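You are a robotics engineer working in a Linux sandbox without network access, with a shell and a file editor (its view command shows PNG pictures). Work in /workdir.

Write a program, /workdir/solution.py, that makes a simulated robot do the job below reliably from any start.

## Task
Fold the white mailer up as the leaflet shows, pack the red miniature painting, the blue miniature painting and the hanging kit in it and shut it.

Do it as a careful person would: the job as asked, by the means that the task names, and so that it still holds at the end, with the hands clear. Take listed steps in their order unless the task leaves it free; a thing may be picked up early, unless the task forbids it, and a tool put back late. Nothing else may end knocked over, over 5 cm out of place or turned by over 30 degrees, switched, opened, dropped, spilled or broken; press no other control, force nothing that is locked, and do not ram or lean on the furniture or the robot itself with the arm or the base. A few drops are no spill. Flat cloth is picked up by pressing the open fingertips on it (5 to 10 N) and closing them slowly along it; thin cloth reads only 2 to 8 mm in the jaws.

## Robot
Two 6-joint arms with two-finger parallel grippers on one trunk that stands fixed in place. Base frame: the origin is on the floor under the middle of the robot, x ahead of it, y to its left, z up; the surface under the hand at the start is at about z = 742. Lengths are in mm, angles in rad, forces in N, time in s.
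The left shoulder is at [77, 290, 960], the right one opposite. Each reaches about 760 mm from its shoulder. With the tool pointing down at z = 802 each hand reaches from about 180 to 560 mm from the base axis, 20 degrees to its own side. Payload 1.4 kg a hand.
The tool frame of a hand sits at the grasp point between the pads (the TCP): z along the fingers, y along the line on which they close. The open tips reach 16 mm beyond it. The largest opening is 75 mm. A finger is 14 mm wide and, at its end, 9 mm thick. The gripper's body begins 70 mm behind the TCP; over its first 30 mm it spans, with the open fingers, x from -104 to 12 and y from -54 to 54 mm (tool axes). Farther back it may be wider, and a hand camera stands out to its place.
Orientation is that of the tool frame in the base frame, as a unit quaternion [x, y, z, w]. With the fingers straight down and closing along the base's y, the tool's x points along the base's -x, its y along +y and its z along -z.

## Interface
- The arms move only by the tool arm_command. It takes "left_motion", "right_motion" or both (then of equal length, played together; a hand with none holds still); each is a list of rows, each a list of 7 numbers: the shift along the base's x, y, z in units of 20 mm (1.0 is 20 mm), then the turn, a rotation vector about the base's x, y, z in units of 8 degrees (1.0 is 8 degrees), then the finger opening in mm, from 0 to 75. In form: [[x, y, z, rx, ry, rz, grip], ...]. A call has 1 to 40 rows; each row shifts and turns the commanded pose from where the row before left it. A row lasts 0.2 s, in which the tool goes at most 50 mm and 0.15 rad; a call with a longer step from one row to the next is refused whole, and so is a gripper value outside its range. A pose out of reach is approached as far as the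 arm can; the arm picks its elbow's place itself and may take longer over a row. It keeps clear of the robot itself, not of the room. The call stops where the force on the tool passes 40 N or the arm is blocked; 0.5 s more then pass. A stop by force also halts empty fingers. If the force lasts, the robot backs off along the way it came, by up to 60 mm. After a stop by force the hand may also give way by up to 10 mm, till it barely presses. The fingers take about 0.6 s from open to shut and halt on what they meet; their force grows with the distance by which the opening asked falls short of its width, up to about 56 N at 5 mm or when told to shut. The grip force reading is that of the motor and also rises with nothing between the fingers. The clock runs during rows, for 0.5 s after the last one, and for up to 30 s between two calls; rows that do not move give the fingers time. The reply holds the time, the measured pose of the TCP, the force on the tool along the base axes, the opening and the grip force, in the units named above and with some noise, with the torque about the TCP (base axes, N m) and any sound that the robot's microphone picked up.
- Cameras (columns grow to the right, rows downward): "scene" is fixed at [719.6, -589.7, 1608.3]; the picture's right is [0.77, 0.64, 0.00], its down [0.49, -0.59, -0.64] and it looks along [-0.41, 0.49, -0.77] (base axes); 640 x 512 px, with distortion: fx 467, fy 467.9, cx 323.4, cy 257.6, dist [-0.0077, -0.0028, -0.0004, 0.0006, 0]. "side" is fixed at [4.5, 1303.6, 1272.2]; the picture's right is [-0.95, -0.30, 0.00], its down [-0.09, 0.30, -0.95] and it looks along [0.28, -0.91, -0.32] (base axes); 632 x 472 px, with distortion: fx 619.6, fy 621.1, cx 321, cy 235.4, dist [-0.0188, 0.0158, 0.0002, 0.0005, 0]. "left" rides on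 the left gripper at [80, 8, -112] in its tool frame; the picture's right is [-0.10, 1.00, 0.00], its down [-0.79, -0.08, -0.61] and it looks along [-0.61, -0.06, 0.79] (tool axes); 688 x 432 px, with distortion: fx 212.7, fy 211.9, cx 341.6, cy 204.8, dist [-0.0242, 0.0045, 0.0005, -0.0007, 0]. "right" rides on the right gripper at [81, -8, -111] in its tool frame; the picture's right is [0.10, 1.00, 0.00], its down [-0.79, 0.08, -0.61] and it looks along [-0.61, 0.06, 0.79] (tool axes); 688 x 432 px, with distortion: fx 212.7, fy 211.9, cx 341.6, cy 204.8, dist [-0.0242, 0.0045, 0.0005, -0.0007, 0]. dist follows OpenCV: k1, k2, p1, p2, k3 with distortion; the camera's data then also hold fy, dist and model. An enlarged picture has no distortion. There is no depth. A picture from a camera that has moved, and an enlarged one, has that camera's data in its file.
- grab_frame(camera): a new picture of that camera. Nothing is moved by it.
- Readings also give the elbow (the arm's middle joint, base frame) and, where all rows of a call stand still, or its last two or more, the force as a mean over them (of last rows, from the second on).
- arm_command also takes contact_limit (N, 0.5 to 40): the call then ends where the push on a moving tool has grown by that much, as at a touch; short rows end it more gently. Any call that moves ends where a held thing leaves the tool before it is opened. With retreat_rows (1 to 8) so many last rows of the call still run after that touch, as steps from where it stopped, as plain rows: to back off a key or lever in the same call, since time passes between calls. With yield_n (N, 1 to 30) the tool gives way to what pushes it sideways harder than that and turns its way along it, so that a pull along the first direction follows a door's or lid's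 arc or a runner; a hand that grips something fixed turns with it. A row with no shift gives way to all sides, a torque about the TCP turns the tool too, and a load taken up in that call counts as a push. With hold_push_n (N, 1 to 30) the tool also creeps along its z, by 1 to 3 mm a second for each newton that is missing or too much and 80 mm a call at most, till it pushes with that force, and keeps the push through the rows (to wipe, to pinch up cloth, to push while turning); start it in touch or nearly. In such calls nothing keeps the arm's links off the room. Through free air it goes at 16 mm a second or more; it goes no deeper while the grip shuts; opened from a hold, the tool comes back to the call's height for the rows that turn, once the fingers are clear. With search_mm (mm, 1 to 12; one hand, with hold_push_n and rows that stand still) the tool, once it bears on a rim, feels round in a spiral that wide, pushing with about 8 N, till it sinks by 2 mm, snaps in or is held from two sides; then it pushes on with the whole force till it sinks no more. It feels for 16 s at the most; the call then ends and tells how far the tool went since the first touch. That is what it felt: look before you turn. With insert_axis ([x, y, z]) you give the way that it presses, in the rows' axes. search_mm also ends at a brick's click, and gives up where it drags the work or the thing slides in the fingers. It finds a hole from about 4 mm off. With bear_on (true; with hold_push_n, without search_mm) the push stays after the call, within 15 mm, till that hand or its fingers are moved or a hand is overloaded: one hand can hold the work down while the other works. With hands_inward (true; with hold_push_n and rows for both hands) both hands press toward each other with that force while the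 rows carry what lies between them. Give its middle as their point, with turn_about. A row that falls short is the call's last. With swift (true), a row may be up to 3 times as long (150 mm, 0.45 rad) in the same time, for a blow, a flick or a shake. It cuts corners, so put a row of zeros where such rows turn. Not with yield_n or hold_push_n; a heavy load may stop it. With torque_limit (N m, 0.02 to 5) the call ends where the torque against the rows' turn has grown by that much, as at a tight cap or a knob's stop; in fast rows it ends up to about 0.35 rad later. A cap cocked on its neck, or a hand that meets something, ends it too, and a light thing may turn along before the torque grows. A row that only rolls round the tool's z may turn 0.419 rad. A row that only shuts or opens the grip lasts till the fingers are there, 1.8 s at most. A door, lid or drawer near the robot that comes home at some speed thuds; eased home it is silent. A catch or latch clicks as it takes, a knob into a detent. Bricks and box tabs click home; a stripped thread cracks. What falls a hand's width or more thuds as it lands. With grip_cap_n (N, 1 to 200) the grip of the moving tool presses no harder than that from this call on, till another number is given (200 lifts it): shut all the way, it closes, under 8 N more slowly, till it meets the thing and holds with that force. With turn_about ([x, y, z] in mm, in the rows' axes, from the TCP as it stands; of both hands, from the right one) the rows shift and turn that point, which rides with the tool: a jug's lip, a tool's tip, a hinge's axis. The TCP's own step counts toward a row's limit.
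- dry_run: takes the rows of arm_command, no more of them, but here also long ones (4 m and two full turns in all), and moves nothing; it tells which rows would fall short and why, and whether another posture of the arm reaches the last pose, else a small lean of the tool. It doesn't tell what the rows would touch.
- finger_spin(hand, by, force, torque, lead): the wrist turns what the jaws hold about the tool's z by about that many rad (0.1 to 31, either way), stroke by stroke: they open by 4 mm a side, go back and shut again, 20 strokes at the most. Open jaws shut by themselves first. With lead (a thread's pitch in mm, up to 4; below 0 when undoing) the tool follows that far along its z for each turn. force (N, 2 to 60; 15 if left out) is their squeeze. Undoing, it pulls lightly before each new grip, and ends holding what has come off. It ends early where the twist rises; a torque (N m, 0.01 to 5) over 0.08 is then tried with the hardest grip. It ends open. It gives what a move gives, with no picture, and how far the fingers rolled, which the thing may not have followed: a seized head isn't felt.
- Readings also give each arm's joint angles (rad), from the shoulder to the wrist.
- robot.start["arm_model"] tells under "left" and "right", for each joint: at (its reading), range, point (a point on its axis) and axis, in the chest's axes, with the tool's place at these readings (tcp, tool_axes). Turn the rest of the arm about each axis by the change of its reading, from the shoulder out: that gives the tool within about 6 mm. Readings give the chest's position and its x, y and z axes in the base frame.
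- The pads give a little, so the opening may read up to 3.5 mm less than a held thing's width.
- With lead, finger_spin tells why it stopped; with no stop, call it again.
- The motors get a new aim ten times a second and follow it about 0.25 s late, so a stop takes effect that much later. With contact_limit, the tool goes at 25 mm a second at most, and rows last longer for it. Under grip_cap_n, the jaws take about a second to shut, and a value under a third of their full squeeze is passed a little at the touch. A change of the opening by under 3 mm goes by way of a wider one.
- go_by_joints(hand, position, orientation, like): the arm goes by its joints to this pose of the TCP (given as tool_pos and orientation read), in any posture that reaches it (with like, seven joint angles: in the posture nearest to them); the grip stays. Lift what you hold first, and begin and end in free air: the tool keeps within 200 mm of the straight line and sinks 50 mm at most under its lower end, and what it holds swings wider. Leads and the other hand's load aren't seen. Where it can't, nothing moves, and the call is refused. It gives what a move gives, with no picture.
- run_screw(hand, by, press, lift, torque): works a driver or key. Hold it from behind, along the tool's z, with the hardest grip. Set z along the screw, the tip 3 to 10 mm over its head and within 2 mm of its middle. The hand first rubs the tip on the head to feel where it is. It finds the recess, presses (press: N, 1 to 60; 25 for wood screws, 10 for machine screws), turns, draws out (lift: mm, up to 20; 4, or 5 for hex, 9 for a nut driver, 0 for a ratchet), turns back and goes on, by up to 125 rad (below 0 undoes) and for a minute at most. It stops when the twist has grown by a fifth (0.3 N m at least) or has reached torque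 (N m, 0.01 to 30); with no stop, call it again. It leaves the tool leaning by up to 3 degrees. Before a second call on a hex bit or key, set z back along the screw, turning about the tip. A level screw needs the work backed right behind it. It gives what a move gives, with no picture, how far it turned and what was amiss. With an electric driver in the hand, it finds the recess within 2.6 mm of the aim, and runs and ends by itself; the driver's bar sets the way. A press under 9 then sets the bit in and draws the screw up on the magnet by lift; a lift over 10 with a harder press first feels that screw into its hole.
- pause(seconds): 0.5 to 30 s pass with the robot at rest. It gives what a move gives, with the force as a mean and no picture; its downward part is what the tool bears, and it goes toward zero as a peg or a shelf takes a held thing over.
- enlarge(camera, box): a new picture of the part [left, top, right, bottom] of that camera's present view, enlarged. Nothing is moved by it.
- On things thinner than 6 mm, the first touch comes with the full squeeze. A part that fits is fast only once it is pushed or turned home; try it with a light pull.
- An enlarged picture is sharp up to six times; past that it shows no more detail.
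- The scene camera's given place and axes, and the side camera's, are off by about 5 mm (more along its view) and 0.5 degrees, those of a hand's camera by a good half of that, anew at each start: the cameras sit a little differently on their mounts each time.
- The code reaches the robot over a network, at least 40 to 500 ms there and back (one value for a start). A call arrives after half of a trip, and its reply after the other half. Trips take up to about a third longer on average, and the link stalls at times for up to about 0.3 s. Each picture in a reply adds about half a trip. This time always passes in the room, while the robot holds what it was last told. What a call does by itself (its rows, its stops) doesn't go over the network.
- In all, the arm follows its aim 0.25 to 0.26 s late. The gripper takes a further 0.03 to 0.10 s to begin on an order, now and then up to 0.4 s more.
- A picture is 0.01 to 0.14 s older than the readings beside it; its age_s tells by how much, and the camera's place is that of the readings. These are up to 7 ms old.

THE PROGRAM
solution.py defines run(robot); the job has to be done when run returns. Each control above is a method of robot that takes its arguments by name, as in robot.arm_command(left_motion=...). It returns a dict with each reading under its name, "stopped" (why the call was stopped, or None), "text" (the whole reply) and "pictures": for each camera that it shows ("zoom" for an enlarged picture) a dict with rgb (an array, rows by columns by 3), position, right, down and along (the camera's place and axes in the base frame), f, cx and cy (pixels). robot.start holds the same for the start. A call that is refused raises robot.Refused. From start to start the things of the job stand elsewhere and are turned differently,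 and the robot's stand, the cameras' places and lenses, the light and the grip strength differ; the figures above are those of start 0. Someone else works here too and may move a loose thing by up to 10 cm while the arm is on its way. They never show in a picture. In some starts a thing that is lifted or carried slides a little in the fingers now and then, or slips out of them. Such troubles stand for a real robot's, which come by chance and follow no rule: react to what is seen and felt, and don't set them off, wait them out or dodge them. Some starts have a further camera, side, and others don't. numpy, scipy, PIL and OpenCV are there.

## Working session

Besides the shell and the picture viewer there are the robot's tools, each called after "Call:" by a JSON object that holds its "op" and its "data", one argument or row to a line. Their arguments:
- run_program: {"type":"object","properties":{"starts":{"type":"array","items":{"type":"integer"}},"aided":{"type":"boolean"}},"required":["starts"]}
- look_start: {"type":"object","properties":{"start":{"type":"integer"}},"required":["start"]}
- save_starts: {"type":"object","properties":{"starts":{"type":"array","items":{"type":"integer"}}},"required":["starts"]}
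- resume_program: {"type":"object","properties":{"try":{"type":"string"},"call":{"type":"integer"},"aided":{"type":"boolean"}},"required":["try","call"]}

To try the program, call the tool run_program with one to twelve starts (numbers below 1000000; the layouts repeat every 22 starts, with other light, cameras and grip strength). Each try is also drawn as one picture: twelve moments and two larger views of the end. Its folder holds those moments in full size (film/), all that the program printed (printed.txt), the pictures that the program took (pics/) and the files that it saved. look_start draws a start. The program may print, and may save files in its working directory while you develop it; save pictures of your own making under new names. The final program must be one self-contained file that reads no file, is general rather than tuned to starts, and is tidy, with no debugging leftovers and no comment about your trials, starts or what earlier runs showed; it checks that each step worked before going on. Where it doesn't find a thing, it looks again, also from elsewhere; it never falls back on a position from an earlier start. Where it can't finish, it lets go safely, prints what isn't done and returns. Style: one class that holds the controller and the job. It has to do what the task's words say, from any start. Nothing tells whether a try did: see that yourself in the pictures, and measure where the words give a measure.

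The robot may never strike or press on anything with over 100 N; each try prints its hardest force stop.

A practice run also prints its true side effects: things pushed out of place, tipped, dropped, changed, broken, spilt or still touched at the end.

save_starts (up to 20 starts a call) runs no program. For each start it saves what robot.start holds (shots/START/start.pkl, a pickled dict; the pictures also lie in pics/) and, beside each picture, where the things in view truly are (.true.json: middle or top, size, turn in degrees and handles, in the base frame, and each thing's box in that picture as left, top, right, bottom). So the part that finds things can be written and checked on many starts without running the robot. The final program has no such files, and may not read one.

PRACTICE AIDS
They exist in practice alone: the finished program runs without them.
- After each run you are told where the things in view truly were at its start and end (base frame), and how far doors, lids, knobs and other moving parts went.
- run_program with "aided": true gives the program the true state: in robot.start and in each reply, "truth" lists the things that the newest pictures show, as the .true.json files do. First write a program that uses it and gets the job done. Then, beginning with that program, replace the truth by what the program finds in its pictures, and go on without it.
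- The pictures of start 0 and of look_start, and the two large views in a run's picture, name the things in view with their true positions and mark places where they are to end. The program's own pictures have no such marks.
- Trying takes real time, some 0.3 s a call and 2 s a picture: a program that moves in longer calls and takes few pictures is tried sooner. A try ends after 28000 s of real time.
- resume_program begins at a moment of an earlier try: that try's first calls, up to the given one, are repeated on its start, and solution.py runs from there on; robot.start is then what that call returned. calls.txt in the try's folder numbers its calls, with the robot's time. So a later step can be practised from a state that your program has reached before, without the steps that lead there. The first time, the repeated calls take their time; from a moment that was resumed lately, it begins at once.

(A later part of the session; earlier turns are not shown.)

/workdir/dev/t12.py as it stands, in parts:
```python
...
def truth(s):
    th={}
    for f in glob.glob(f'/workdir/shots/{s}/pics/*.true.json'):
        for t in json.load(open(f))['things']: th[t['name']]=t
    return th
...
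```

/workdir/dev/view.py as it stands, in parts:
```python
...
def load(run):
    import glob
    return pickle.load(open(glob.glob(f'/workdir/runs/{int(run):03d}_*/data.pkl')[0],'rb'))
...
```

```bash
cd /workdir; cat src/b_ctl.py
```

```text
class Packer:
    """The controller of both arms, their eyes, and the job."""

    def __init__(self, robot):
        self.robot = robot
        self.reading = {key: value for key, value in robot.start.items() if key != 'pictures'}
        self.chain = {hand: self.read_chain(robot.start, hand) for hand in HANDS}
        self.errors = {hand: np.zeros(24) for hand in HANDS}
        self.command = {hand: self.read_pose(hand) for hand in HANDS}
        self.grip = {hand: min(75.0, self.reading[f'{hand}_width']) for hand in HANDS}
        self.droop = {hand: np.zeros(6) for hand in HANDS}
        self.adrift = False  # a call ended early, so the commanded poses are known only roughly
        self.box = None  # the mailer's pose
        self.bend = dict.fromkeys(PANELS, 0.0)  # the angle of each panel's crease
        self.goods = {}

    # ------------------------------------------------------------ kinematics

    @staticmethod
    def read_chain(start, hand):
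        model = start['arm_model'][hand]
        chest = inv(ROOM) @ pose(np.eye(3), start['chest position'])
        axes = np.array(model['axis'], float)[JOINTS] @ chest[:3, :3].T
        tool = pose(Rotation.from_matrix(np.array(model['tool_axes']).T).as_matrix(), model['tcp'])
        return {'at': np.array(model['at'])[JOINTS], 'range': np.array(model['range'])[JOINTS],
                'points': carry(chest, np.array(model['point'])[JOINTS]),
                'axes': axes / norm(axes, axis=1)[:, None], 'tool': chest @ tool}

    def forward(self, hand, joints):
        """The tool's pose, the joints' axes and a point on each, as the motors have them."""
        chain, link, axes, points = self.chain[hand], np.eye(4), [], []
        for axis, point, angle in zip(chain['axes'], chain['points'], joints - chain['at']):
            axes.append(link[:3, :3] @ axis)
            points.append(carry(link, point))
            turn = rot(axis * angle)
            link = link @ pose(turn, point - turn @ point)
        return link @ chain['tool'], np.array(axes), np.array(points)

    def inverse(self, hand, goal, joints=None):
        """Joint angles for a pose, and the miss that is left."""
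        limits = self.chain[hand]['range']
        joints = np.array([0.5, 0.5, 1.4, 1.0, 1.55, 0.5]) if joints is None else joints.copy()
        for _ in range(60):
            tool, axes, points = self.forward(hand, joints)
            miss = np.r_[goal[:3, 3] - tool[:3, 3], 200 * unrot(goal[:3, :3] @ tool[:3, :3].T)]
            if norm(miss) < 0.05:
                break
            jacobian = np.vstack([np.cross(axes, tool[:3, 3] - points).T, 200 * axes.T])
            step = np.linalg.solve(jacobian.T @ jacobian + 25 * np.eye(6), jacobian.T @ miss)
            before = joints
            joints = np.clip(joints + step * min(1, 0.4 / np.abs(step).max()), limits[:, 0] + .06, limits[:, 1] - .06)
            if np.abs(joints - before).max() < 1e-4:
                break
        return joints, norm(miss)

    def true_pose(self, hand, joints, errors=None):
        """The tool's pose with the joints' offsets, their sag and the shoulder's misplacement."""
        errors = self.errors[hand] if errors is None else errors
        tool, axes, points = self.forward(hand, joints)
        order = np.arange(6)[:, None]
        levers = (carry(tool, (-44, 0, -110)) - points + (order < 3) * (points[3] - points)
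                  + (order < 2) * 1.3 * (points[2] - points))
        load = (axes * np.cross(levers, (0, 0, -1))).sum(1) / 100
        turn, middle = rot(np.radians(errors[12:15])), np.array([0, 400, 0])
        shoulder = pose(turn, middle - turn @ middle + errors[15:18])
        return shoulder @ self.forward(hand, joints + np.radians(errors[:6] + errors[6:12] * load))[0]

    def read_pose(self, hand):
        turn = Rotation.from_quat(self.reading[f'{hand}_orientation']).as_matrix()
        return inv(ROOM) @ pose(turn, self.reading[f'{hand}_tool_pos'])

    def read_joints(self, hand):
        return self.inverse(hand, self.read_pose(hand), np.array(self.reading[f'{hand}_joint angles'])[JOINTS])[0]

    def where(self, hand):
        return self.true_pose(hand, self.read_joints(hand))

    def motor_joints(self, hand, goal):
        """The readings at which the tool truly is at the goal, or as near as it gets, and the miss."""
        joints, asked = None, goal
        for _ in range(3):
            joints, miss = self.inverse(hand, asked, joints)
            asked = goal @ inv(self.true_pose(hand, joints)) @ self.forward(hand, joints)[0]
        return joints, miss

    def wind_up(self, hand, joints, push, across=0.0):
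        """How far beyond their angles the soft joints must be sent for a fingertip to push with a force."""
        tool, axes, points = self.forward(hand, joints)
        return np.cross(axes, carry(tool, (0, -SIGN[hand] * across, TIP)) - points) @ push / 1000 / SPRINGS

    def order_pose(self, hand, joints):
        limits = self.chain[hand]['range']
        return self.forward(hand, np.clip(joints, limits[:, 0] + .06, limits[:, 1] - .06))[0]

    @staticmethod
    def aim(hand, place, lean=0.0, pitch=0.0, roll=0.0, across=0.0, back=0.0):
        """A tool pose, written for the right hand and mirrored for the left.

        The fingertips point inward by lean and ahead by pitch; roll turns the camera outward. The point that
        comes to the place lies level with the tips, `across` from the middle of the jaws (outward at roll 0)
        and `back` toward the camera.
        """
        turn = spin('y', lean) @ spin('x', pitch) @ spin('z', roll) @ DOWN
        goal = pose(turn, np.array(place, float) - turn @ (back, -across, TIP))
        return goal if hand == 'right' else np.diag([-1., 1, 1, 1]) @ goal @ np.diag([1., -1, 1, 1])

    @staticmethod
    def finger_points(opening, spacing=9):
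        points = []
        for z in np.arange(TIP, -67, -spacing):
            slope = np.interp(-z, (-16, 15, 37, 49), (-6, -35, -59, -98))
            thick = np.interp(-z, (-16, 55), (PAD, 21))
            points += [(x, side * (opening / 2 + depth), z) for side in (-1, 1) for depth in (0, thick)
                       for x in np.linspace(slope, 6, int((6 - slope) / spacing) + 2)]
        return np.array(points)

    def hull(self, hand, goal, opening):
        """The arm at a pose as parts made of balls (middles, radius); None if it is out of reach."""
        joints, miss = self.inverse(hand, goal)
        if miss > 1:
            return None
        _, axes, points = self.forward(hand, joints)

        def block(low, high):
            return carry(goal, list(itertools.product(*(np.linspace(a, b, int((b - a) / 15) + 2)
                                                        for a, b in zip(low, high)))))

        return {'fingers': (carry(goal, self.finger_points(opening)), 0),
                'body': (block((-101, -51, -97), (9, 51, -73)), 4),
                'camera': (block((76, -17, -134), (100, 17, -110)), 4),
                'bracket': (carry(goal, np.linspace((-20, 0, -150), (80, 0, -135), 8)), 10),
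                'motor': (carry(goal, np.linspace((-44, 0, -110), (-44, 0, -200), 7)), 32),
                'wrist': (np.r_[np.linspace(points[4] - 20 * axes[4], points[4], 3),
                                np.linspace(points[3] - 20 * axes[3], points[3] + 20 * axes[3], 4)], 35),
                'forearm': (np.linspace(points[2], points[3], 12), 30)}

    @staticmethod
    def gap(one, other):
        """The distance between two hulls."""
        return min(cdist(a, b).min() - r - s for a, r in one.values() for b, s in other.values())

    @staticmethod
    def trunk_gap(hull):
        low, high = np.array([-400, -110, 98]), np.array([400, 145, 131])
        return min(norm(np.maximum(0, np.maximum(low - points, points - high)), axis=1).min() - radius
                   for part, (points, radius) in hull.items() if part != 'forearm')

    # ------------------------------------------------------------ motion

    def call(self, control, **arguments):
        reply = getattr(self.robot, control)(**arguments)
        self.reading.update({key: value for key, value in reply.items() if key != 'pictures'})
        return reply

    def rows(self, hand, stops, step, turn):
        rows, here, grip = [], self.command[hand], self.grip[hand]
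        for goal, opening in stops:
            grip = grip if opening is None else opening
            shift = ROOM[:3, :3] @ (goal[:3, 3] - here[:3, 3])
            twist = ROOM[:3, :3] @ unrot(goal[:3, :3] @ here[:3, :3].T)
            count = int(max(1, np.ceil(norm(shift) / step), np.ceil(norm(twist) / turn)))
            rows += [[*(shift / count / 20).tolist(), *(np.degrees(twist) / count / 8).tolist(), float(grip)]] * count
            here = goal
        return rows

    def play(self, stops, step=30, turn=0.13, **options):
        """Takes the motors through their stops; False if the call ended early."""
        rows = {hand: self.rows(hand, path, step, turn) for hand, path in stops.items()}
        count = max(map(len, rows.values()))
        rows = {hand: part + [[0.0] * 6 + part[-1][6:]] * (count - len(part)) for hand, part in rows.items()}
        for first in range(0, count, 40):
            motions = {f'{hand}_motion': part[first:first + 40] for hand, part in rows.items()}
            reply = self.call('arm_command', **motions, **options)
            short = re.search(r'\(row (\d+):[^)]*short by', reply['text'])
            for hand, part in rows.items():
                for row in part[first:first + (int(short[1]) if short else 40)]:
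                    twist, shift = np.radians(row[3:6]) * 8 @ ROOM[:3, :3], 20 * np.array(row[:3]) @ ROOM[:3, :3]
                    self.command[hand] = pose(rot(twist) @ self.command[hand][:3, :3], self.command[hand][:3, 3] + shift)
                    self.grip[hand] = row[6]
                if reply['stopped']:
                    self.command[hand] = self.read_pose(hand)
            if short or reply['stopped']:
                self.adrift = True
                return False
        return True

    def move(self, paths, frame=np.eye(4), settle=0, slack=30, **options):
        """Moves hands through true poses, given in the frame. A stop is a pose or a Stop."""
        stops, wanted, sent = {}, {}, {}
        for hand, path in paths.items():
            stops[hand], before = [], self.read_joints(hand)
            for stop in path if isinstance(path, list) else [path]:
                stop = Stop(*stop) if isinstance(stop, tuple) else Stop(stop)
                wanted[hand], miss = self.motor_joints(hand, frame @ stop.pose)
                if miss > slack:
                    raise RuntimeError(f'a place is out of reach of the {hand} hand')
                sent[hand] = (wanted[hand] + self.lag(hand, wanted[hand] - before)
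                              + self.wind_up(hand, wanted[hand], frame[:3, :3] @ stop.push, stop.across))
                stops[hand].append((self.order_pose(hand, sent[hand]), stop.opening))
                before = wanted[hand]
        arrived = self.play(stops, **options)
        for _ in range(settle):
            late = [hand for hand in paths
                    if norm((self.forward(hand, wanted[hand])[0] - self.read_pose(hand))[:3, 3]) > 1.2]
            if not late or not arrived:
                break
            for hand in late:
                sent[hand] += wanted[hand] - self.read_joints(hand)
            arrived = self.play({hand: [(self.order_pose(hand, sent[hand]), None)] for hand in late})
        return arrived

    def lag(self, hand, travel):
        """By how much the joints, held back by friction and weight, end short of their orders."""
        return self.droop[hand] + FRICTION * np.tanh(travel / 0.004)

    def anchor(self, hand):
        """Orders a free hand to its own place in absolute terms, so that its commanded pose is known exactly."""
        goal = self.order_pose(hand, self.read_joints(hand) + self.droop[hand])
        place = ROOM @ goal
        self.call('go_by_joints', hand=hand, position=place[:3, 3].tolist(),
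                  orientation=Rotation.from_matrix(place[:3, :3]).as_quat().tolist(),
                  like=self.reading[f'{hand}_joint angles'])
        self.command[hand] = goal

    def shift(self, offsets, opening=None, **options):
        """Moves hands by offsets in the room, from where they were last sent."""
        return self.play({hand: [(pose(np.eye(3), offset) @ self.command[hand], opening)]
                          for hand, offset in offsets.items()}, **options)

    def jaws(self, hand, opening, force=200):
        """Opens or shuts the jaws and tells how wide they then are."""
        self.play({hand: [(self.command[hand], opening)] * 2}, grip_cap_n=force)
        return self.reading[f'{hand}_width']
```

```bash
cd /workdir; cat src/c_eye.py src/d_cal.py src/e_fold.py
```

```text
    # ------------------------------------------------------------ pictures

    def picture(self, camera):
        view = dict(self.call('grab_frame', camera=camera)['pictures'][camera], camera=camera)
        turn = Rotation.from_matrix(np.array([view['right'], view['down'], view['along']]).T).as_matrix()
        view['pose'] = inv(ROOM) @ pose(turn, view['position'])
        if camera in HANDS:
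            view['joints'], view['mount'] = self.read_joints(camera), inv(self.read_pose(camera)) @ view['pose']
            view['pose'] = self.camera_pose(view, self.errors[camera])
        view['colour'] = view['rgb'].astype(np.float32)
        return view

    def camera_pose(self, view, errors):
        mount = view['mount'] @ pose(rot(np.radians(errors[18:21])), errors[21:24])
        return self.true_pose(view['camera'], view['joints'], errors) @ mount

    @staticmethod
    def project(view, points, camera=None):
        """Pixels of points; those behind the lens or far out of its field land far off the picture."""
        camera = view['pose'] if camera is None else camera
        local = (np.asarray(points, float) - camera[:3, 3]) @ camera[:3, :3]
        depth = np.maximum(local[..., 2], 1e-3)
        x, y = np.clip(local[..., 0] / depth, -50, 50), np.clip(local[..., 1] / depth, -50, 50)
        k1, k2, p1, p2, k3 = view.get('dist', (0, 0, 0, 0, 0))
        r2 = np.minimum(x * x + y * y, 5)
        gain = 1 + r2 * (k1 + r2 * (k2 + r2 * k3))
        x, y = x * gain + 2 * p1 * x * y + p2 * (r2 + 2 * x * x), y * gain + p1 * (r2 + 2 * y * y) + 2 * p2 * x * y
        return np.stack([view['f'] * x + view['cx'], view.get('fy', view['f']) * y + view['cy']], -1)

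    @staticmethod
    def sample(view, pixels):
        """Colours at pixels; black off the picture."""
        where = [pixels[..., 1], pixels[..., 0]]
        return np.stack([map_coordinates(view['colour'][..., band], where, order=1) for band in range(3)], -1)

    @staticmethod
    def warmth(colour):
        return (colour[..., 0] - colour[..., 2]) / (colour.sum(-1) + 10)

    def is_wood(self, colour):
        return (self.warmth(colour) > 0.095) & (colour[..., 0] > 45)

    def is_card(self, colour):
        return (np.abs(self.warmth(colour)) < 0.085) & (colour[..., 2] > 85)

    # ------------------------------------------------------------ the mailer's shape

    @staticmethod
    def panel_poses(bend):
        """For each panel, the motion that takes it from the flat blank's middle plane to its place."""
        poses = {}
        for name, (parent, point, axis, _) in PANELS.items():
            turn, point = rot(np.radians(bend[name]) * np.r_[axis, 0.]), np.r_[point, 0.]
            above = poses[parent] if parent else pose(np.eye(3), (0, 0, CARD / 2))
            poses[name] = above @ pose(turn, point - turn @ point)
        return poses

    @staticmethod
    def rim(name, spacing):
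        """Points along a panel's outline, and the outline's direction at each."""
        outline = np.array(PANELS[name][3], float)
        points, directions = [], []
        for start, end in zip(outline, np.roll(outline, -1, 0)):
            length = norm(end - start)
            count = max(1, int(length / spacing)) if length > 5 else 0
            points += [np.r_[start + (end - start) * (index + .5) / count, 0] for index in range(count)]
            directions += [np.r_[end - start, 0] / length] * count
        return np.array(points), np.array(directions)

    def silhouette(self, view, box, bend, camera=None):
        """Where the mailer's outline shows in a view: panel, point on it, pixel and outward direction."""
        poses = {name: box @ motion for name, motion in self.panel_poses(bend).items()}
        eye = (view['pose'] if camera is None else camera)[:3, 3]
        size = np.array(view['rgb'].shape[1::-1])
        cover, found = np.zeros(size[::-1], np.uint8), []
        for name, motion in poses.items():
            points, directions = self.rim(name, 4)
            pixels = self.project(view, carry(motion, points), camera)
            along = self.project(view, carry(motion, points + directions), camera) - pixels
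            outward = np.c_[-along[:, 1], along[:, 0]] / (norm(along, axis=1)[:, None] + 1e-9)
            outward *= np.sign(carry(inv(motion), eye)[2])
            rise = self.project(view, carry(motion, points + (0, 0, 1)), camera) - pixels
            points[:, 2] = np.sign((rise * outward).sum(1)) * CARD / 2
            pixels = self.project(view, carry(motion, points), camera)
            cv2.fillPoly(cover, [np.round(pixels).astype(np.int32)], 1)
            found.append((np.full(len(points), name, object), points, pixels, outward))
        names, points, pixels, outward = map(np.concatenate, zip(*found))
        keep = ((pixels > 6) & (pixels < size - 7)).all(1)
        for distance in (3, 5):
            beyond = np.clip(np.round(pixels + distance * outward).astype(int), 0, size - 1)
            keep &= cover[beyond[:, 1], beyond[:, 0]] == 0
        return names[keep], points[keep], pixels[keep], outward[keep]

    def edges(self, view, pixels, outward, reach):
        """Seeks the step from card to table along each direction; tells where it was found and how far off."""
        offsets = np.arange(-reach - 4, reach + 4.01, 0.5)
        colour = self.sample(view, pixels[:, None] + offsets[None, :, None] * outward[:, None])
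        step = colour[:, 6:-10, 2] - colour[:, 10:-6, 2]
        fitting = (self.warmth(colour[:, 2:-14]) < 0.08) & self.is_wood(colour[:, 16:])
        score = np.where(fitting, step / (1 + (offsets[8:-8] / reach) ** 2), 0)
        rows, best = np.arange(len(pixels)), score.argmax(1)
        found = (score[rows, best] > 14) & (best > 0) & (best < score.shape[1] - 1)
        best = np.clip(best, 1, score.shape[1] - 2)
        before, peak, after = (step[rows, best + index] for index in (-1, 0, 1))
        fine = np.clip((before - after) / (2 * (before - 2 * peak + after) - 1e-6), -1, 1)
        return found, offsets[8:-8][best] + fine / 2

    def search_blank(self, views):
        """The flat blank's rough pose, and how well it matches (0 to 1)."""
        cell = 5
        xs, ys = np.arange(-700, 701, cell), np.arange(50, 901, cell)
        grid = np.stack(np.meshgrid(xs, ys, [CARD]), -1)[:, :, 0]
        colours = [self.sample(view, self.project(view, grid)) for view in views]
        votes = sum(self.is_card(colour).astype(float) - self.is_wood(colour) for colour in colours)
        votes = np.clip(votes, -1, 1)
        matches = []
        for heading in range(-180, 180, 4):
            shape = np.zeros((141, 141), np.uint8)
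            for *_, outline in PANELS.values():
                corners = np.array(outline) @ spin('z', heading)[:2, :2].T / cell + 70
                cv2.fillPoly(shape, [np.round(corners).astype(np.int32)], 1)
            border = cv2.dilate(shape, np.ones((13, 13))) - shape
            score = fftconvolve(votes, (shape / shape.sum() - border / border.sum())[::-1, ::-1], 'same') / 2
            row, column = np.unravel_index(score.argmax(), score.shape)
            matches.append((score[row, column], xs[column], ys[row], heading))
        score, *place = max(matches)
        return flat(*place), score

    def fit_camera(self, view):
        """The camera's pose in the frame of the flat blank, with a weight matrix; None if the fit is poor."""
        camera = inv(self.box) @ view['pose']
        for reach in (28, 16, 8, 4, 3):
            _, points, pixels, outward = self.silhouette(view, np.eye(4), self.bend, camera)
            found, offsets = self.edges(view, pixels, outward, reach)
            if found.sum() < 60:
                return None
            points, outward = points[found] + (0, 0, CARD / 2), outward[found]
            seen = pixels[found] + offsets[found, None] * outward

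            def misses(change):
                moved = camera @ pose(rot(change[:3] / 200), change[3:])
                return ((self.project(view, points, moved) - seen) * outward).sum(1)

            change, left, weight = refine(misses, np.zeros(6), 5, reach / 6)
            camera = camera @ pose(rot(change[:3] / 200), change[3:])
        if np.median(np.abs(left)) > 0.4:
            return None
        spread = inv(weight) + np.diag([.3, .3, .3, .4, .4, .4]) ** 2
        return camera, inv(np.linalg.cholesky(spread))

    def fit_errors(self, sightings):
        """Fits the errors of both arms and the blank's pose to the camera poses that the blank revealed."""
        expected = np.repeat([1.5, .6, .7, 4, .3, 2.5], [6, 6, 3, 3, 3, 3])

        def misses(guess):
            errors, box = dict(zip(HANDS, guess[3:].reshape(2, 24))), flat(*guess[:3])
            parts = [errors[hand] / expected for hand in HANDS]
            for view, camera, weight in sightings:
                gap = inv(box @ camera) @ self.camera_pose(view, errors[view['camera']])
                parts.append(weight @ np.r_[200 * unrot(gap), gap[:3, 3]])
            return np.concatenate(parts)

        guess = refine(misses, np.r_[unflat(self.box), self.errors['left'], self.errors['right']], 1, 1e3)[0]
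        guess, left, _ = refine(misses, guess, 3, 3)
        self.box, self.errors = flat(*guess[:3]), dict(zip(HANDS, guess[3:].reshape(2, 24)))
        return norm(left[48:].reshape(-1, 6), axis=1)

    # ------------------------------------------------------------ getting ready

    def rest_pose(self, hand):
        return self.aim(hand, (190, 340, 205), 0, 0, 20)

    def calibrate(self):
        """Finds the flat blank, then learns the errors of arms and cameras by viewing it from many sides."""
        for hand in HANDS:
            self.anchor(hand)
        self.move({hand: (self.rest_pose(hand), 75) for hand in HANDS})
        views = [self.picture(camera) for camera in (*HANDS, 'scene')]
        self.box, match = self.search_blank(views)
        if match < 0.4:
            raise RuntimeError('the flat mailer is not to be seen')
        stands = [((170, 400, 150), 0, 0, 90), ((100, 410, 110), 35, 10, 90), ((130, 460, 120), 10, 30, 45),
                  ((240, 380, 110), -25, 15, 20), ((130, 340, 100), 10, 0, -30), ((90, 330, 90), 45, 0, 0),
                  ((150, 280, 120), 5, -28, 85), ((130, 330, 150), 0, -12, 30)]
        sightings, views = [], views[:2]
        for count, stand in enumerate([None] + stands):
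            if stand:
                self.move({hand: self.aim(hand, *stand) for hand in HANDS})
                for hand in HANDS:
                    wanted = self.motor_joints(hand, self.aim(hand, *stand))[0]
                    self.droop[hand] += np.clip(wanted - self.read_joints(hand), -.015, .015) / count
                views = [self.picture(hand) for hand in HANDS]
            fits = [(view, self.fit_camera(view)) for view in views]
            sightings += [(view, *fit) for view, fit in fits if fit]
            if sightings:
                left = self.fit_errors(sightings)
        self.note('calibrated', len(sightings), left, *map(np.degrees,self.droop.values()), unflat(self.box))

    def note(self, *words):
        pass

    # ------------------------------------------------------------ folding

    @staticmethod
    def sided(hand, x, y, heading=0.0):
        """A frame on the table, written for the right hand and mirrored for the left."""
        return flat(SIGN[hand] * x, y, SIGN[hand] * heading)

    def press(self, hand, goal, frame, push, opening=None, across=0.0):
        """Comes down on a pose from just above it, then builds up a downward push without sliding."""
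        self.move({hand: (pose(np.eye(3), (0, 0, 12)) @ goal, opening)}, frame, settle=2)
        self.move({hand: [pose(np.eye(3), (0, 0, -6)) @ goal] * 3}, frame, step=7)
        self.move({hand: Stop(goal, None, (0, 0, -push), across)}, frame, step=8)

    def pry_pose(self, hand, lean, pitch, roll):
        """A pose with the open jaws across an edge at the origin, whose panel lies toward the middle."""
        heel = -(37.5 + PAD) * np.sign(np.cos(np.radians(roll)))
        return self.aim(hand, (-75 - PAD + 4.5, 0, 2), lean, pitch, roll, heel), heel

    def pry(self, hand, frame, pitch=0.0, roll=0.0, top=36):
        """Lifts a flat panel by its edge: one finger stands on the card, the other pinches the edge and rises."""
        (level, heel), (started, _), (tilted, _) = (self.pry_pose(hand, lean, pitch, roll) for lean in (2, -8, -top))
        self.press(hand, level, frame, 17, 75, heel * .3)
        self.note('pressed', hand)
        self.jaws(hand, 50, 10)
        self.note('pinched', hand)
        self.move({hand: Stop(started, None, (0, 0, -17), heel)}, frame, turn=0.03)
        self.move({hand: Stop(tilted, None, (0, 0, -17), heel)}, frame, turn=0.05)
        self.note('tilted', hand)
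        self.jaws(hand, 75)
        self.move({hand: [tilted, pose(np.eye(3), (0, 0, 35)) @ tilted]}, frame, step=15)

    def hold(self, hand, place, lean=0.0, pitch=0.0, roll=0.0, push=10):
        """Presses shut fingertips on the mailer's floor."""
        self.press(hand, self.aim(hand, (*place, 4), lean, pitch, roll, PAD * np.sign(lean)), self.box, push, 0)

    @staticmethod
    def on_side(outer, rolled, along, off):
        """(x, z) of a point on the right side's inner wall, `off` from its outer face."""
        whole = outer + rolled
        return (np.array([93.5, CARD / 2]) + polar(73, outer) + polar(6.5, outer + rolled / 2)
                + polar(along, whole) + polar(off, whole - 90))
```

```bash
cd /workdir; cat dev/h.py; cat dev/mk.py; cat v; cat solution.py; cat dev/pl.py; cat dev/t12.py; cat dev/t14.py
```

```text
import sys,os,glob,pickle,subprocess
sys.path.insert(0,'/workdir/dev')
from sol import *
np.set_printoptions(precision=1,suppress=True,linewidth=170)
NAMES={'front wall':'front','back wall':'back','lid flap':'flap','tuck flap':'flap','lid':'lid'}
def pname(n):
    n=n.replace('white mailer','').strip()
    return NAMES.get(n,n.replace('outer wall','outer').replace('inner wall','inner').replace('wall top','top').replace('lid wing','wing'))
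def sh(n): return {'front':'F','back':'B','lid':'L','flap':'T'}.get(n,''.join(w[0] for w in n.split()))
def room(t): return inv(ROOM)@pose(spin('z',t['yaw']),[*t['centre'][:2],742])
class Dev(Packer):
    KEEP=('robot','out','pics','marks')
    def __init__(s,robot,resume=None):
        s.out=open('log.txt','w',buffering=1);sys.stdout=s.out;s.pics=[];s.marks={}
        if resume:
            run,name=resume;f=glob.glob(f'/workdir/runs/{run:03d}_*/marks.pkl')[0]
            s.marks=pickle.load(open(f,'rb'));s.__dict__.update(pickle.loads(s.marks[name]));s.robot=robot
            old=dict(s.reading);s.reading.update({k:v for k,v in robot.start.items() if k!='pictures'})
            print('resumed',name,s.n,[norm(np.subtract(old[h+'_tool_pos'],s.reading[h+'_tool_pos'])).round(1) for h in HANDS])
            s.marks={k:v for k,v in s.marks.items() if pickle.loads(v)['n']<=s.n}
        else:
            super().__init__(robot);s.n=0;s.tb=None;s.tang={}
    def mark(s,name):
        s.marks[name]=pickle.dumps({k:v for k,v in s.__dict__.items() if k not in s.KEEP});print(f'== {name} call {s.n} t={s.reading["time"]}')
        pickle.dump(s.marks,open('marks.pkl','wb'))
    def call(s,control,**a):
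        r=super().call(control,**a);s.n+=1;s.last=r if control!='grab_frame' else None
        extra=[l for l in r.get('text','').split('\n') if any(w in l for w in('sound','short by','hear','click','thud'))]
        if r.get('stopped') or extra: print('   !!',s.n,r.get('stopped'),extra)
        if r.get('truth'):
            t=r['truth'];s.seen={pname(x['name']):x['now'] for x in t if 'now' in x};s.tang.update(s.seen)
            for x in t:
                if x['name']=='white mailer': s.tb=room(x);s.tilt=x['tilt']
            s.things={x['name']:x for x in t}
        return r
    def picture(s,camera,tag=''):
        v=super().picture(camera)
        s.pics.append(dict({k:x for k,x in v.items() if k!='colour'},tag=tag or getattr(s,'tag',''),tb=s.tb,tang=dict(s.tang),seen=getattr(s,'seen',{}),things=getattr(s,'things',{}),box=s.box,bend=dict(s.bend),hands={h:(s.where(h),s.reading[h+'_width']) for h in HANDS}))
        return v
    def note(s,*w):
        if len(w)==2 and isinstance(w[1],str) and w[1] in HANDS: return s.rep(w[0],[w[1]])
        print('  ',*[round(x,2) if isinstance(x,float) else x for x in w])
    def zoom(s,cam='scene',X=(40,0,50),size=400,tag=''):
        if not hasattr(s,'fixed'): s.fixed={}
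        if cam not in s.fixed: s.fixed[cam]={k:x for k,x in Packer.picture(s,cam).items() if k not in('colour',)}
        p=s.fixed[cam];X=carry(s.box,X);u=s.project(p,X);w=size*p['f']/norm(X-p['pose'][:3,3])/2
        H,W=p['rgb'].shape[:2];h=w*H/W;u=np.clip(u,[w,h],[W-w,H-h])
        r=s.call('enlarge',camera=cam,box=[int(b) for b in(u[0]-w,u[1]-h,u[0]+w,u[1]+h)])
        s.pics.append(dict(rgb=list(r['pictures'].values())[0]['rgb'],tag=tag,camera=cam+'z'));s.tr(tag)
    def tr(s,tag=''):
        if s.tb is None: return
        print(f'    #{len(s.pics)-1} {tag}',*[f'{sh(k)}={v:.0f}'+('' if k in s.seen else '?') for k,v in s.tang.items() if abs(v)>=1],'| dM',unflat(inv(s.box)@s.tb),f'tilt{s.tilt}' if s.tilt else '')
    def see(s,tag='',cam='side',**k):
        if cam in('side','scene'): s.zoom(cam,tag=tag,**k)
        else: s.picture(cam,tag);s.tr(tag)
    def rep(s,tag='',hands=HANDS):
        o=[]
        for h in hands:
            P=inv(s.box)@s.where(h);R=(ROOM@s.box)[:3,:3].T
            o.append(f"{h[0]}:{carry(P,(0,0,16))} e{s.box[:3,:3].T@(s.read_pose(h)-s.command[h])[:3,3]} F{R@np.array(s.reading[h+'_ft_force'])} w{s.reading[h+'_width']}")
        print(f"[{s.reading['time']:.0f}] {tag}",*o)
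    def save(s):
        pickle.dump(dict(pics=s.pics),open('data.pkl','wb'));s.out.flush()
def main(robot,job,resume=None,cls=Dev):
    d=cls(robot,resume)
    try: job(d)
    except Exception:
        import traceback;traceback.print_exc(file=d.out)
    finally: d.save()
import glob
src=''.join(open(f).read() for f in sorted(glob.glob('/workdir/src/*.py')))
open('/workdir/dev/sol.py','w').write(src)
#!/bin/bash
# usage: [R=run] [K=lastK] v [pics] [cols] [w]
if [ -n "$K" ]; then for r in $(ls -d /workdir/runs/* | tail -$K); do echo $r; tail -${N:-30} $r/log.txt; done; exit; fi
if [ -n "$R" ]; then r=$(ls -d /workdir/runs/$(printf %03d $R)_*); else r=$(ls -d /workdir/runs/* | tail -1); fi; n=$(basename $r | cut -d_ -f1); echo $r
[ -z "$Q" ] && cat $r/log.txt | tail -${N:-80}
rm -f /tmp/v.png; python3 /workdir/dev/view.py $((10#$n)) "${1:-all}" ${2:-4} ${3:-420}
import sys; sys.path.insert(0,'/workdir/dev')
from h import *
def run(robot): main(robot,job)
def job(d):
    d.calibrate();d.tr();d.mark('cal')
    h='right';A=d.aim;p=15
    d.move({'left':d.rest_pose('left')})
    d.move({h:A(h,(205,0,90),3,p)},d.box)
    d.pry(h,d.box@d.sided(h,244,0),p,top=38);d.see('pried');d.mark('pried')
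    d.hold('left',(10,0),30,15,40);d.rep('hold')
    def at(o,u,r,off,lean,w,f=0,ax=0,fin=-1):
        x,z=d.on_side(o,u,r,off);n=polar(f,o+u+90)-polar(ax,o+u);return Stop(A(h,(x,0,z),lean,p,0,fin*(w/2+PAD/2*(fin<0))),w,(n[0],0,n[1]),fin*w/2)
    d.move({h:[(A(h,(270,0,40),20,p,0,37.5),75),A(h,(256,0,7),30,p,0,37.5)]},d.box,settle=2);d.rep('start',[h])
    d.move({h:Stop(A(h,(236,0,8),30,p,0,37.5),75,(-1.5,0,0),37.5)},d.box,step=8);d.rep('under',[h]);d.see('under')
    d.move({h:[at(0,30,63,4,30,75,1,1.5,1),at(10,45,62,3,30,75,1,1,1),at(30,55,58,2,25,75,1.5,.5,1),at(55,60,55,2,20,75,2,0,1)]},d.box,step=12);d.rep('a',[h]);d.see('a');d.mark('a')
    d.move({h:[at(30,25,62,6,20,75,fin=1),at(30,25,100,25,20,75,fin=1)]},d.box,step=20);d.see('free')
    d.move({h:[at(30,25,100,40,20,75),at(30,25,52,20,25,75)]},d.box,step=20);d.see('ready');d.mark('ready')
    d.move({h:[at(50,45,52,6,25,75,1.5),at(70,60,52,6,25,75,2),at(90,80,52,5,20,75,2)]},d.box,step=12);d.rep('b',[h]);d.see('b');d.mark('b')
    d.move({h:[at(92,110,52,5,10,75,2.5),at(92,140,52,5,0,75,3)]},d.box,step=12);d.rep('c',[h]);d.see('c');d.mark('c')
    d.move({h:[at(92,160,52,5,0,70,3)]},d.box,step=12);d.rep('d',[h]);d.see('d')
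    d.move({h:(A(h,(90,0,24),0,p),30)},d.box,step=8);d.rep('e',[h]);d.see('e');d.mark('e')
    d.jaws(h,0,15);d.rep('shut',[h]);d.see('shut');d.see('shut',h)
    d.jaws(h,0,60);d.rep('shut',[h]);d.see('shut')
    d.jaws(h,50);d.see('open');d.shift({h:(0,0,120)});d.see('up','scene');d.see('up',h);d.see('up','left')
from t12 import *
from h import sh
P=Packer(Fake(0));aim=P.aim
def pdist(F,o,X):
    Y=(X-F[:3,3])@F[:3,:3];o=np.array(o,float);e=np.roll(o,-1,0)-o
    d=Y[:,None,:2]-o[None];t=np.clip((d*e).sum(2)/(e*e).sum(1),0,1)
    dd=np.linalg.norm(d-t[...,None]*e,axis=2).min(1)
    a=o[None];b=np.roll(o,-1,0)[None];y=Y[:,None,1];x=Y[:,None,0]
    cr=((a[...,1]>y)!=(b[...,1]>y))&(x<a[...,0]+(y-a[...,1])*(b[...,0]-a[...,0])/(b[...,1]-a[...,1]+1e-9))
    ins=cr.sum(1)%2==1
    return np.hypot(np.where(ins,0,dd),Y[:,2])-1.4
LONG={sh(k):k for k in PANELS}
def bends(a):
    b=dict.fromkeys(PANELS,0.)
    for k,v in a.items():
        for kk in ([k] if k in LONG else ['l'+k,'r'+k]): b[LONG[kk]]=v
    return b
CY=385
def check(h,G,w,ang={},other=None,skip=(),M=None):
    M=flat(0,CY) if M is None else M;H=P.hull(h,M@G,w)
    if H is None:return {'ik':-1}
    q=P.inverse(h,M@G)[0];rg=P.chain[h]['range']
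    F=P.panel_poses(bends(ang));out={'slab':P.trunk_gap(H)-18,'lim':np.degrees(np.minimum(q-rg[:,0],rg[:,1]-q).min()-.06)*3}
    H['fingers']=(carry(M@G,P.finger_points(w,4)),0)
    out['table']=min(p[:,2].min()-r for k,(p,r) in H.items() if k!='fingers')
    z=H['fingers'][0][:,2].min()
    if z<-2: out['tipz']=z
    for k in PANELS:
        if sh(k) in skip or abs(F[k][2,2]-1)<1e-6:continue
        d,j=min((pdist(M@F[k],PANELS[k][3],p).min()-r,j) for j,(p,r) in H.items());out[sh(k)+'/'+j[:3]]=d
    if other is not None:
        O=P.hull(OTHER[h],M@other[0],other[1]);out['oth']=-99 if O is None else P.gap(H,O)-15
    return out
def brief(c,lim=12): return ' '.join(f'{k}:{v:.0f}' for k,v in c.items() if v<lim) or 'ok'
def scan(f,a,b,ok=10):
    print('     '+''.join(f'{j:>10}' for j in b))
    for i in a:
        row=''
        for j in b:
            c=f(i,j);k=min(c,key=c.get);row+=f"{'.' if k=='ik' else 'ok' if c[k]>ok else k[:7]+str(round(c[k])):>10}"
        print(f'{i:>5}'+row)
from sol import *
import pickle,json,glob,time,sys
np.set_printoptions(precision=2,suppress=True,linewidth=170)
class Fake:
    def __init__(s,n): s.start=pickle.load(open(f'/workdir/shots/{n}/start.pkl','rb'))
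    def grab_frame(s,camera): return {'pictures':{camera:s.start['pictures'][camera]}}
def truth(s):
    th={}
    for f in glob.glob(f'/workdir/shots/{s}/pics/*.true.json'):
        for t in json.load(open(f))['things']: th[t['name']]=t
    return th
def room(t): return inv(ROOM)@pose(spin('z',t['yaw']),[*t['centre'][:2],742])
if __name__=='__main__':
  for n in range(0,40):
    P=Packer(Fake(n));V=[P.picture(c) for c in('left','right','scene')];t=time.time()
    P.box,sc=P.search_blank(V);M=room(truth(n)['white mailer']);e0=unflat(P.box)-unflat(M)
    F=[P.fit_camera(v) for v in V[:2]]
    S=[(v,*f) for v,f in zip(V,F) if f]
    r=P.fit_errors(S) if S else None
    print(n,round(sc,2),e0,len(S),r,unflat(P.box)-unflat(M),round(time.time()-t,1))
from t12 import *
from view import sheet,load
D=load(sys.argv[1]);P=Packer(Fake(int(sys.argv[2])));ims=[];lab=[]
for v in D['pics'][:19]:
    if v['camera'] not in HANDS:continue
    v['colour']=v['rgb'].astype(np.float32);P.box=v['box'] if v['box'] is not None else D['pics'][3]['box'];f=P.fit_camera(v);im=v['rgb'].copy()
    cam=f[0] if f else inv(P.box)@v['pose']
    _,pts,pix,out=P.silhouette(v,np.eye(4),P.bend,cam);ok,off=P.edges(v,pix,out,3)
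    for p,o,k in zip(pix,off,ok): cv2.circle(im,tuple(int(x) for x in p),2,(0,0,255) if not k else (0,255,0) if abs(o)<.6 else (255,0,0),-1)
    ims.append(im);lab.append(f'{f is not None} {ok.sum()} {np.median(np.abs(off[ok])):.2f} {np.median(off[ok]):.2f}')
sheet(ims[:12],4,480,labels=lab);print(lab)
```

```bash
cd /workdir; ls runs | tail -40 | tr '\n' ' '; cat dev/view.py; cat shots/18/pics/*scene*.true.json | python3 -c "
import json,sys
d=json.load(sys.stdin)
for k,v in d.items():
    if k!='things': print(k,v)
for t in d['things']: print(t)" | cut -c1-420 | head -30; ls pics; ls runs/001*/pics runs/002*/pics | head -40
```

```text
003_start18 004_start1 005_start1 006_start1 007_start33 007_start37 008_start33 009_start33 010_start33 011_start33 012_start33 013_start33 014_start33 015_start33 016_start33 017_start33 018_start33 019_start33 020_start33 021_start33 022_start33 023_start33 024_start33 025_start33 026_start33 027_start33 028_start12 028_start21 029_start1 030_start1 031_start1 032_start18 import sys; sys.path.insert(0,'/workdir/dev')
from lib import *
def load(run):
    import glob
    return pickle.load(open(glob.glob(f'/workdir/runs/{int(run):03d}_*/data.pkl')[0],'rb'))
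def sheet(ims,cols=3,w=None,name='/tmp/v.png',labels=None):
    w=w or min(640,1920//cols);h=int(w*max(i.shape[0]/i.shape[1] for i in ims))
    rows=-(-len(ims)//cols);S=np.zeros((rows*h,cols*w,3),np.uint8)
    for k,im in enumerate(ims):
        im=cv2.resize(np.ascontiguousarray(im),(w,min(h,int(w*im.shape[0]/im.shape[1]))),interpolation=cv2.INTER_AREA)
        cv2.putText(im,str(labels[k] if labels else k),(4,16),0,0.55,(255,255,0),2)
        S[k//cols*h:k//cols*h+im.shape[0],k%cols*w:k%cols*w+w]=im
    cv2.imwrite(name,S[...,::-1])
if __name__=='__main__':
    D=load(sys.argv[1]);P=D['pics']
    idx=list(range(len(P)))
    if len(sys.argv)>2 and sys.argv[2]!='all':
        a=sys.argv[2]
        idx=eval('idx['+a+']') if ':' in a else ([int(x) for x in a.split(',')] if a[0] in '-0123456789' else [i for i in idx if a in P[i]['tag'] or a==P[i].get('cam',P[i].get('camera'))])
    idx=[i for i in idx if i<len(P)]
    cols=int(sys.argv[3]) if len(sys.argv)>3 else 3
    sheet([P[i]['rgb'] for i in idx],cols,int(sys.argv[4]) if len(sys.argv)>4 else None,labels=[f"{i} {P[i]['tag']}" for i in idx])
time_s 0.0
{'name': 'white mailer', 'centre': [413.0, 9.0, 744.0], 'size': [186.0, 113.0, 3.0], 'yaw': -85.0, 'tilt': 0, 'foot_top_z': [742.0, 745.0], 'box': [324, 255, 396, 312]}
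{'name': 'red miniature painting', 'centre': [258.0, 377.0, 750.0], 'size': [75.0, 52.0, 16.0], 'yaw': 145.0, 'tilt': 0, 'foot_top_z': [742.0, 758.0], 'box': [277, 387, 313, 433]}
{'name': 'white mailer inside', 'top': [417.0, 9.0, 745.0], 'size': [142.0, 86.0], 'yaw': -85.0}
{'name': 'blue miniature painting', 'centre': [290.0, 258.0, 750.0], 'size': [75.0, 52.0, 16.0], 'yaw': 162.0, 'tilt': 0, 'foot_top_z': [742.0, 758.0], 'box': [310, 343, 354, 384]}
{'name': 'hanging kit', 'centre': [423.0, -422.0, 750.0], 'size': [70.0, 44.0, 16.0], 'yaw': -80.0, 'tilt': 0, 'foot_top_z': [742.0, 758.0], 'box': [456, 204, 480, 223]}
{'name': 'white mailer right front ear', 'centre': [333.0, -114.0, 744.0], 'handles': [[338.0, -133.0, 744.0]], 'moves': 'turns', 'axis': [-1.0, -0.09, 0.0], 'pivot': [328.0, -89.0, 744.0], 'now': 0.4, 'shut_open': [90.0, 0.0]}
{'name': 'white mailer left inner wall', 'centre': [394.0, 217.0, 744.0], 'handles': [[392.0, 246.0, 744.0]], 'moves': 'turns', 'axis': [1.0, 0.09, 0.0], 'pivot': [398.0, 181.0, 744.0], 'now': 0.0, 'shut_open': [90.0, 0.0], 'box': [279, 308, 341, 349]}
{'name': 'white mailer left wall top', 'centre': [398.0, 178.0, 744.0], 'moves': 'turns', 'axis': [1.0, 0.09, 0.0], 'pivot': [398.0, 175.0, 744.0], 'now': -0.0, 'shut_open': [90.0, 0.0], 'box': [301, 307, 342, 330]}
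{'name': 'white mailer front wall', 'centre': [321.0, 1.0, 744.0], 'moves': 'turns', 'axis': [-0.09, 1.0, 0.0], 'pivot': [357.0, 4.0, 744.0], 'now': 0.2, 'shut_open': [90.0, 0.0], 'box': [366, 285, 396, 322]}
{'name': 'white mailer left outer wall', 'centre': [402.0, 139.0, 744.0], 'moves': 'turns', 'axis': [1.0, 0.09, 0.0], 'pivot': [405.0, 102.0, 743.0], 'now': 0.0, 'shut_open': [90.0, 0.0], 'box': [301, 290, 365, 330]}
{'name': 'white mailer right outer wall', 'centre': [425.0, -120.0, 744.0], 'moves': 'turns', 'axis': [-1.0, -0.09, 0.0], 'pivot': [422.0, -84.0, 744.0], 'now': -0.0, 'shut_open': [90.0, 0.0], 'box': [373, 243, 395, 264]}
{'name': 'white mailer left front ear', 'centre': [312.0, 115.0, 744.0], 'handles': [[314.0, 135.0, 744.0]], 'moves': 'turns', 'axis': [1.0, 0.09, 0.0], 'pivot': [312.0, 90.0, 744.0], 'now': 0.3, 'shut_open': [90.0, 0.0], 'box': [354, 311, 390, 335]}
{'name': 'white mailer right wall top', 'centre': [429.0, -160.0, 744.0], 'moves': 'turns', 'axis': [-1.0, -0.09, 0.0], 'pivot': [429.0, -156.0, 743.0], 'now': 0.0, 'shut_open': [90.0, 0.0]}
{'name': 'white mailer right inner wall', 'centre': [433.0, -199.0, 744.0], 'handles': [[435.0, -227.0, 744.0]], 'moves': 'turns', 'axis': [-1.0, -0.09, 0.0], 'pivot': [429.0, -163.0, 744.0], 'now': 0.1, 'shut_open': [90.0, 0.0]}
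{'name': 'white mailer left back ear', 'centre': [494.0, 132.0, 744.0], 'handles': [[489.0, 151.0, 744.0]], 'moves': 'turns', 'axis': [1.0, 0.09, 0.0], 'pivot': [499.0, 107.0, 743.0], 'now': 0.5, 'shut_open': [90.0, 0.0], 'box': [292, 277, 324, 300]}
{'name': 'white mailer right back ear', 'centre': [515.0, -97.0, 744.0], 'handles': [[513.0, -117.0, 744.0]], 'moves': 'turns', 'axis': [-1.0, -0.09, 0.0], 'pivot': [515.0, -72.0, 743.0], 'now': 0.3, 'shut_open': [90.0, 0.0], 'box': [350, 240, 382, 255]}ls: cannot access 'runs/001*/pics': No such file or directory
ls: cannot access 'runs/002*/pics': No such file or directory
```

View /workdir/start0/pics/000_scene.png

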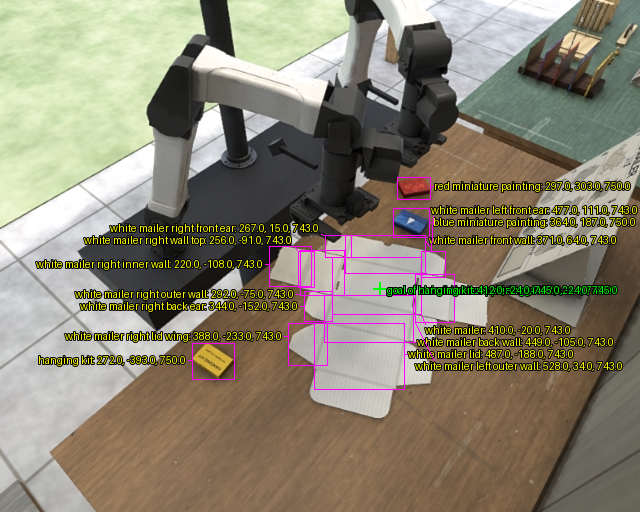

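```bash
cd /workdir; python3 - <<'E'
import sys; sys.path.insert(0,'dev')
from t12 import *
for k,t in truth(18).items():
    if 'now' in t: print(k,t['shut_open'],t['now'],t.get('handles'))
    else: print(t)
E
ls /tmp/*.png | head -30; ls runs/003*/ runs/003*/pics | head -40
```

```text
{'name': 'white mailer', 'centre': [413.0, 9.0, 744.0], 'size': [186.0, 113.0, 3.0], 'yaw': -85.0, 'tilt': 0, 'foot_top_z': [742.0, 745.0], 'box': [154, 144, 282, 225]}
{'name': 'red miniature painting', 'centre': [258.0, 377.0, 750.0], 'size': [75.0, 52.0, 16.0], 'yaw': 145.0, 'tilt': 0, 'foot_top_z': [742.0, 758.0], 'box': [413, -16, 495, 81]}
{'name': 'white mailer inside', 'top': [417.0, 9.0, 745.0], 'size': [142.0, 86.0], 'yaw': -85.0}
{'name': 'blue miniature painting', 'centre': [290.0, 258.0, 750.0], 'size': [75.0, 52.0, 16.0], 'yaw': 162.0, 'tilt': 0, 'foot_top_z': [742.0, 758.0], 'box': [333, 45, 384, 118]}
{'name': 'hanging kit', 'centre': [423.0, -422.0, 750.0], 'size': [70.0, 44.0, 16.0], 'yaw': -80.0, 'tilt': 0, 'foot_top_z': [742.0, 758.0], 'box': [-18, 214, 44, 245]}
white mailer right front ear [90.0, 0.0] 0.4 [[338.0, -133.0, 744.0]]
white mailer left inner wall [90.0, 0.0] 0.0 [[392.0, 246.0, 744.0]]
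white mailer left wall top [90.0, 0.0] -0.0 None
white mailer front wall [90.0, 0.0] 0.2 None
white mailer left outer wall [90.0, 0.0] 0.0 None
white mailer right outer wall [90.0, 0.0] -0.0 None
white mailer left front ear [90.0, 0.0] 0.3 [[314.0, 135.0, 744.0]]
white mailer right wall top [90.0, 0.0] 0.0 None
white mailer right inner wall [90.0, 0.0] 0.1 [[435.0, -227.0, 744.0]]
white mailer left back ear [90.0, 0.0] 0.5 [[489.0, 151.0, 744.0]]
white mailer right back ear [90.0, 0.0] 0.3 [[513.0, -117.0, 744.0]]
/tmp/l.png
/tmp/m0.png
/tmp/m1.png
/tmp/v.png
runs/003_start18/:
calls.txt
film
film.png
leaf.png
leaf1.png
leaf2.png
leaf3.png
leaf4.png
pics
printed.txt
solution.py

runs/003_start18/pics:
000_left.json
000_left.png
000_right.json
000_right.png
000_scene.json
000_scene.png
000_side.json
000_side.png
001_zoom.json
001_zoom.png
002_zoom.json
002_zoom.png
003_zoom.json
003_zoom.png
004_zoom.json
004_zoom.png
005_zoom.json
005_zoom.png
```

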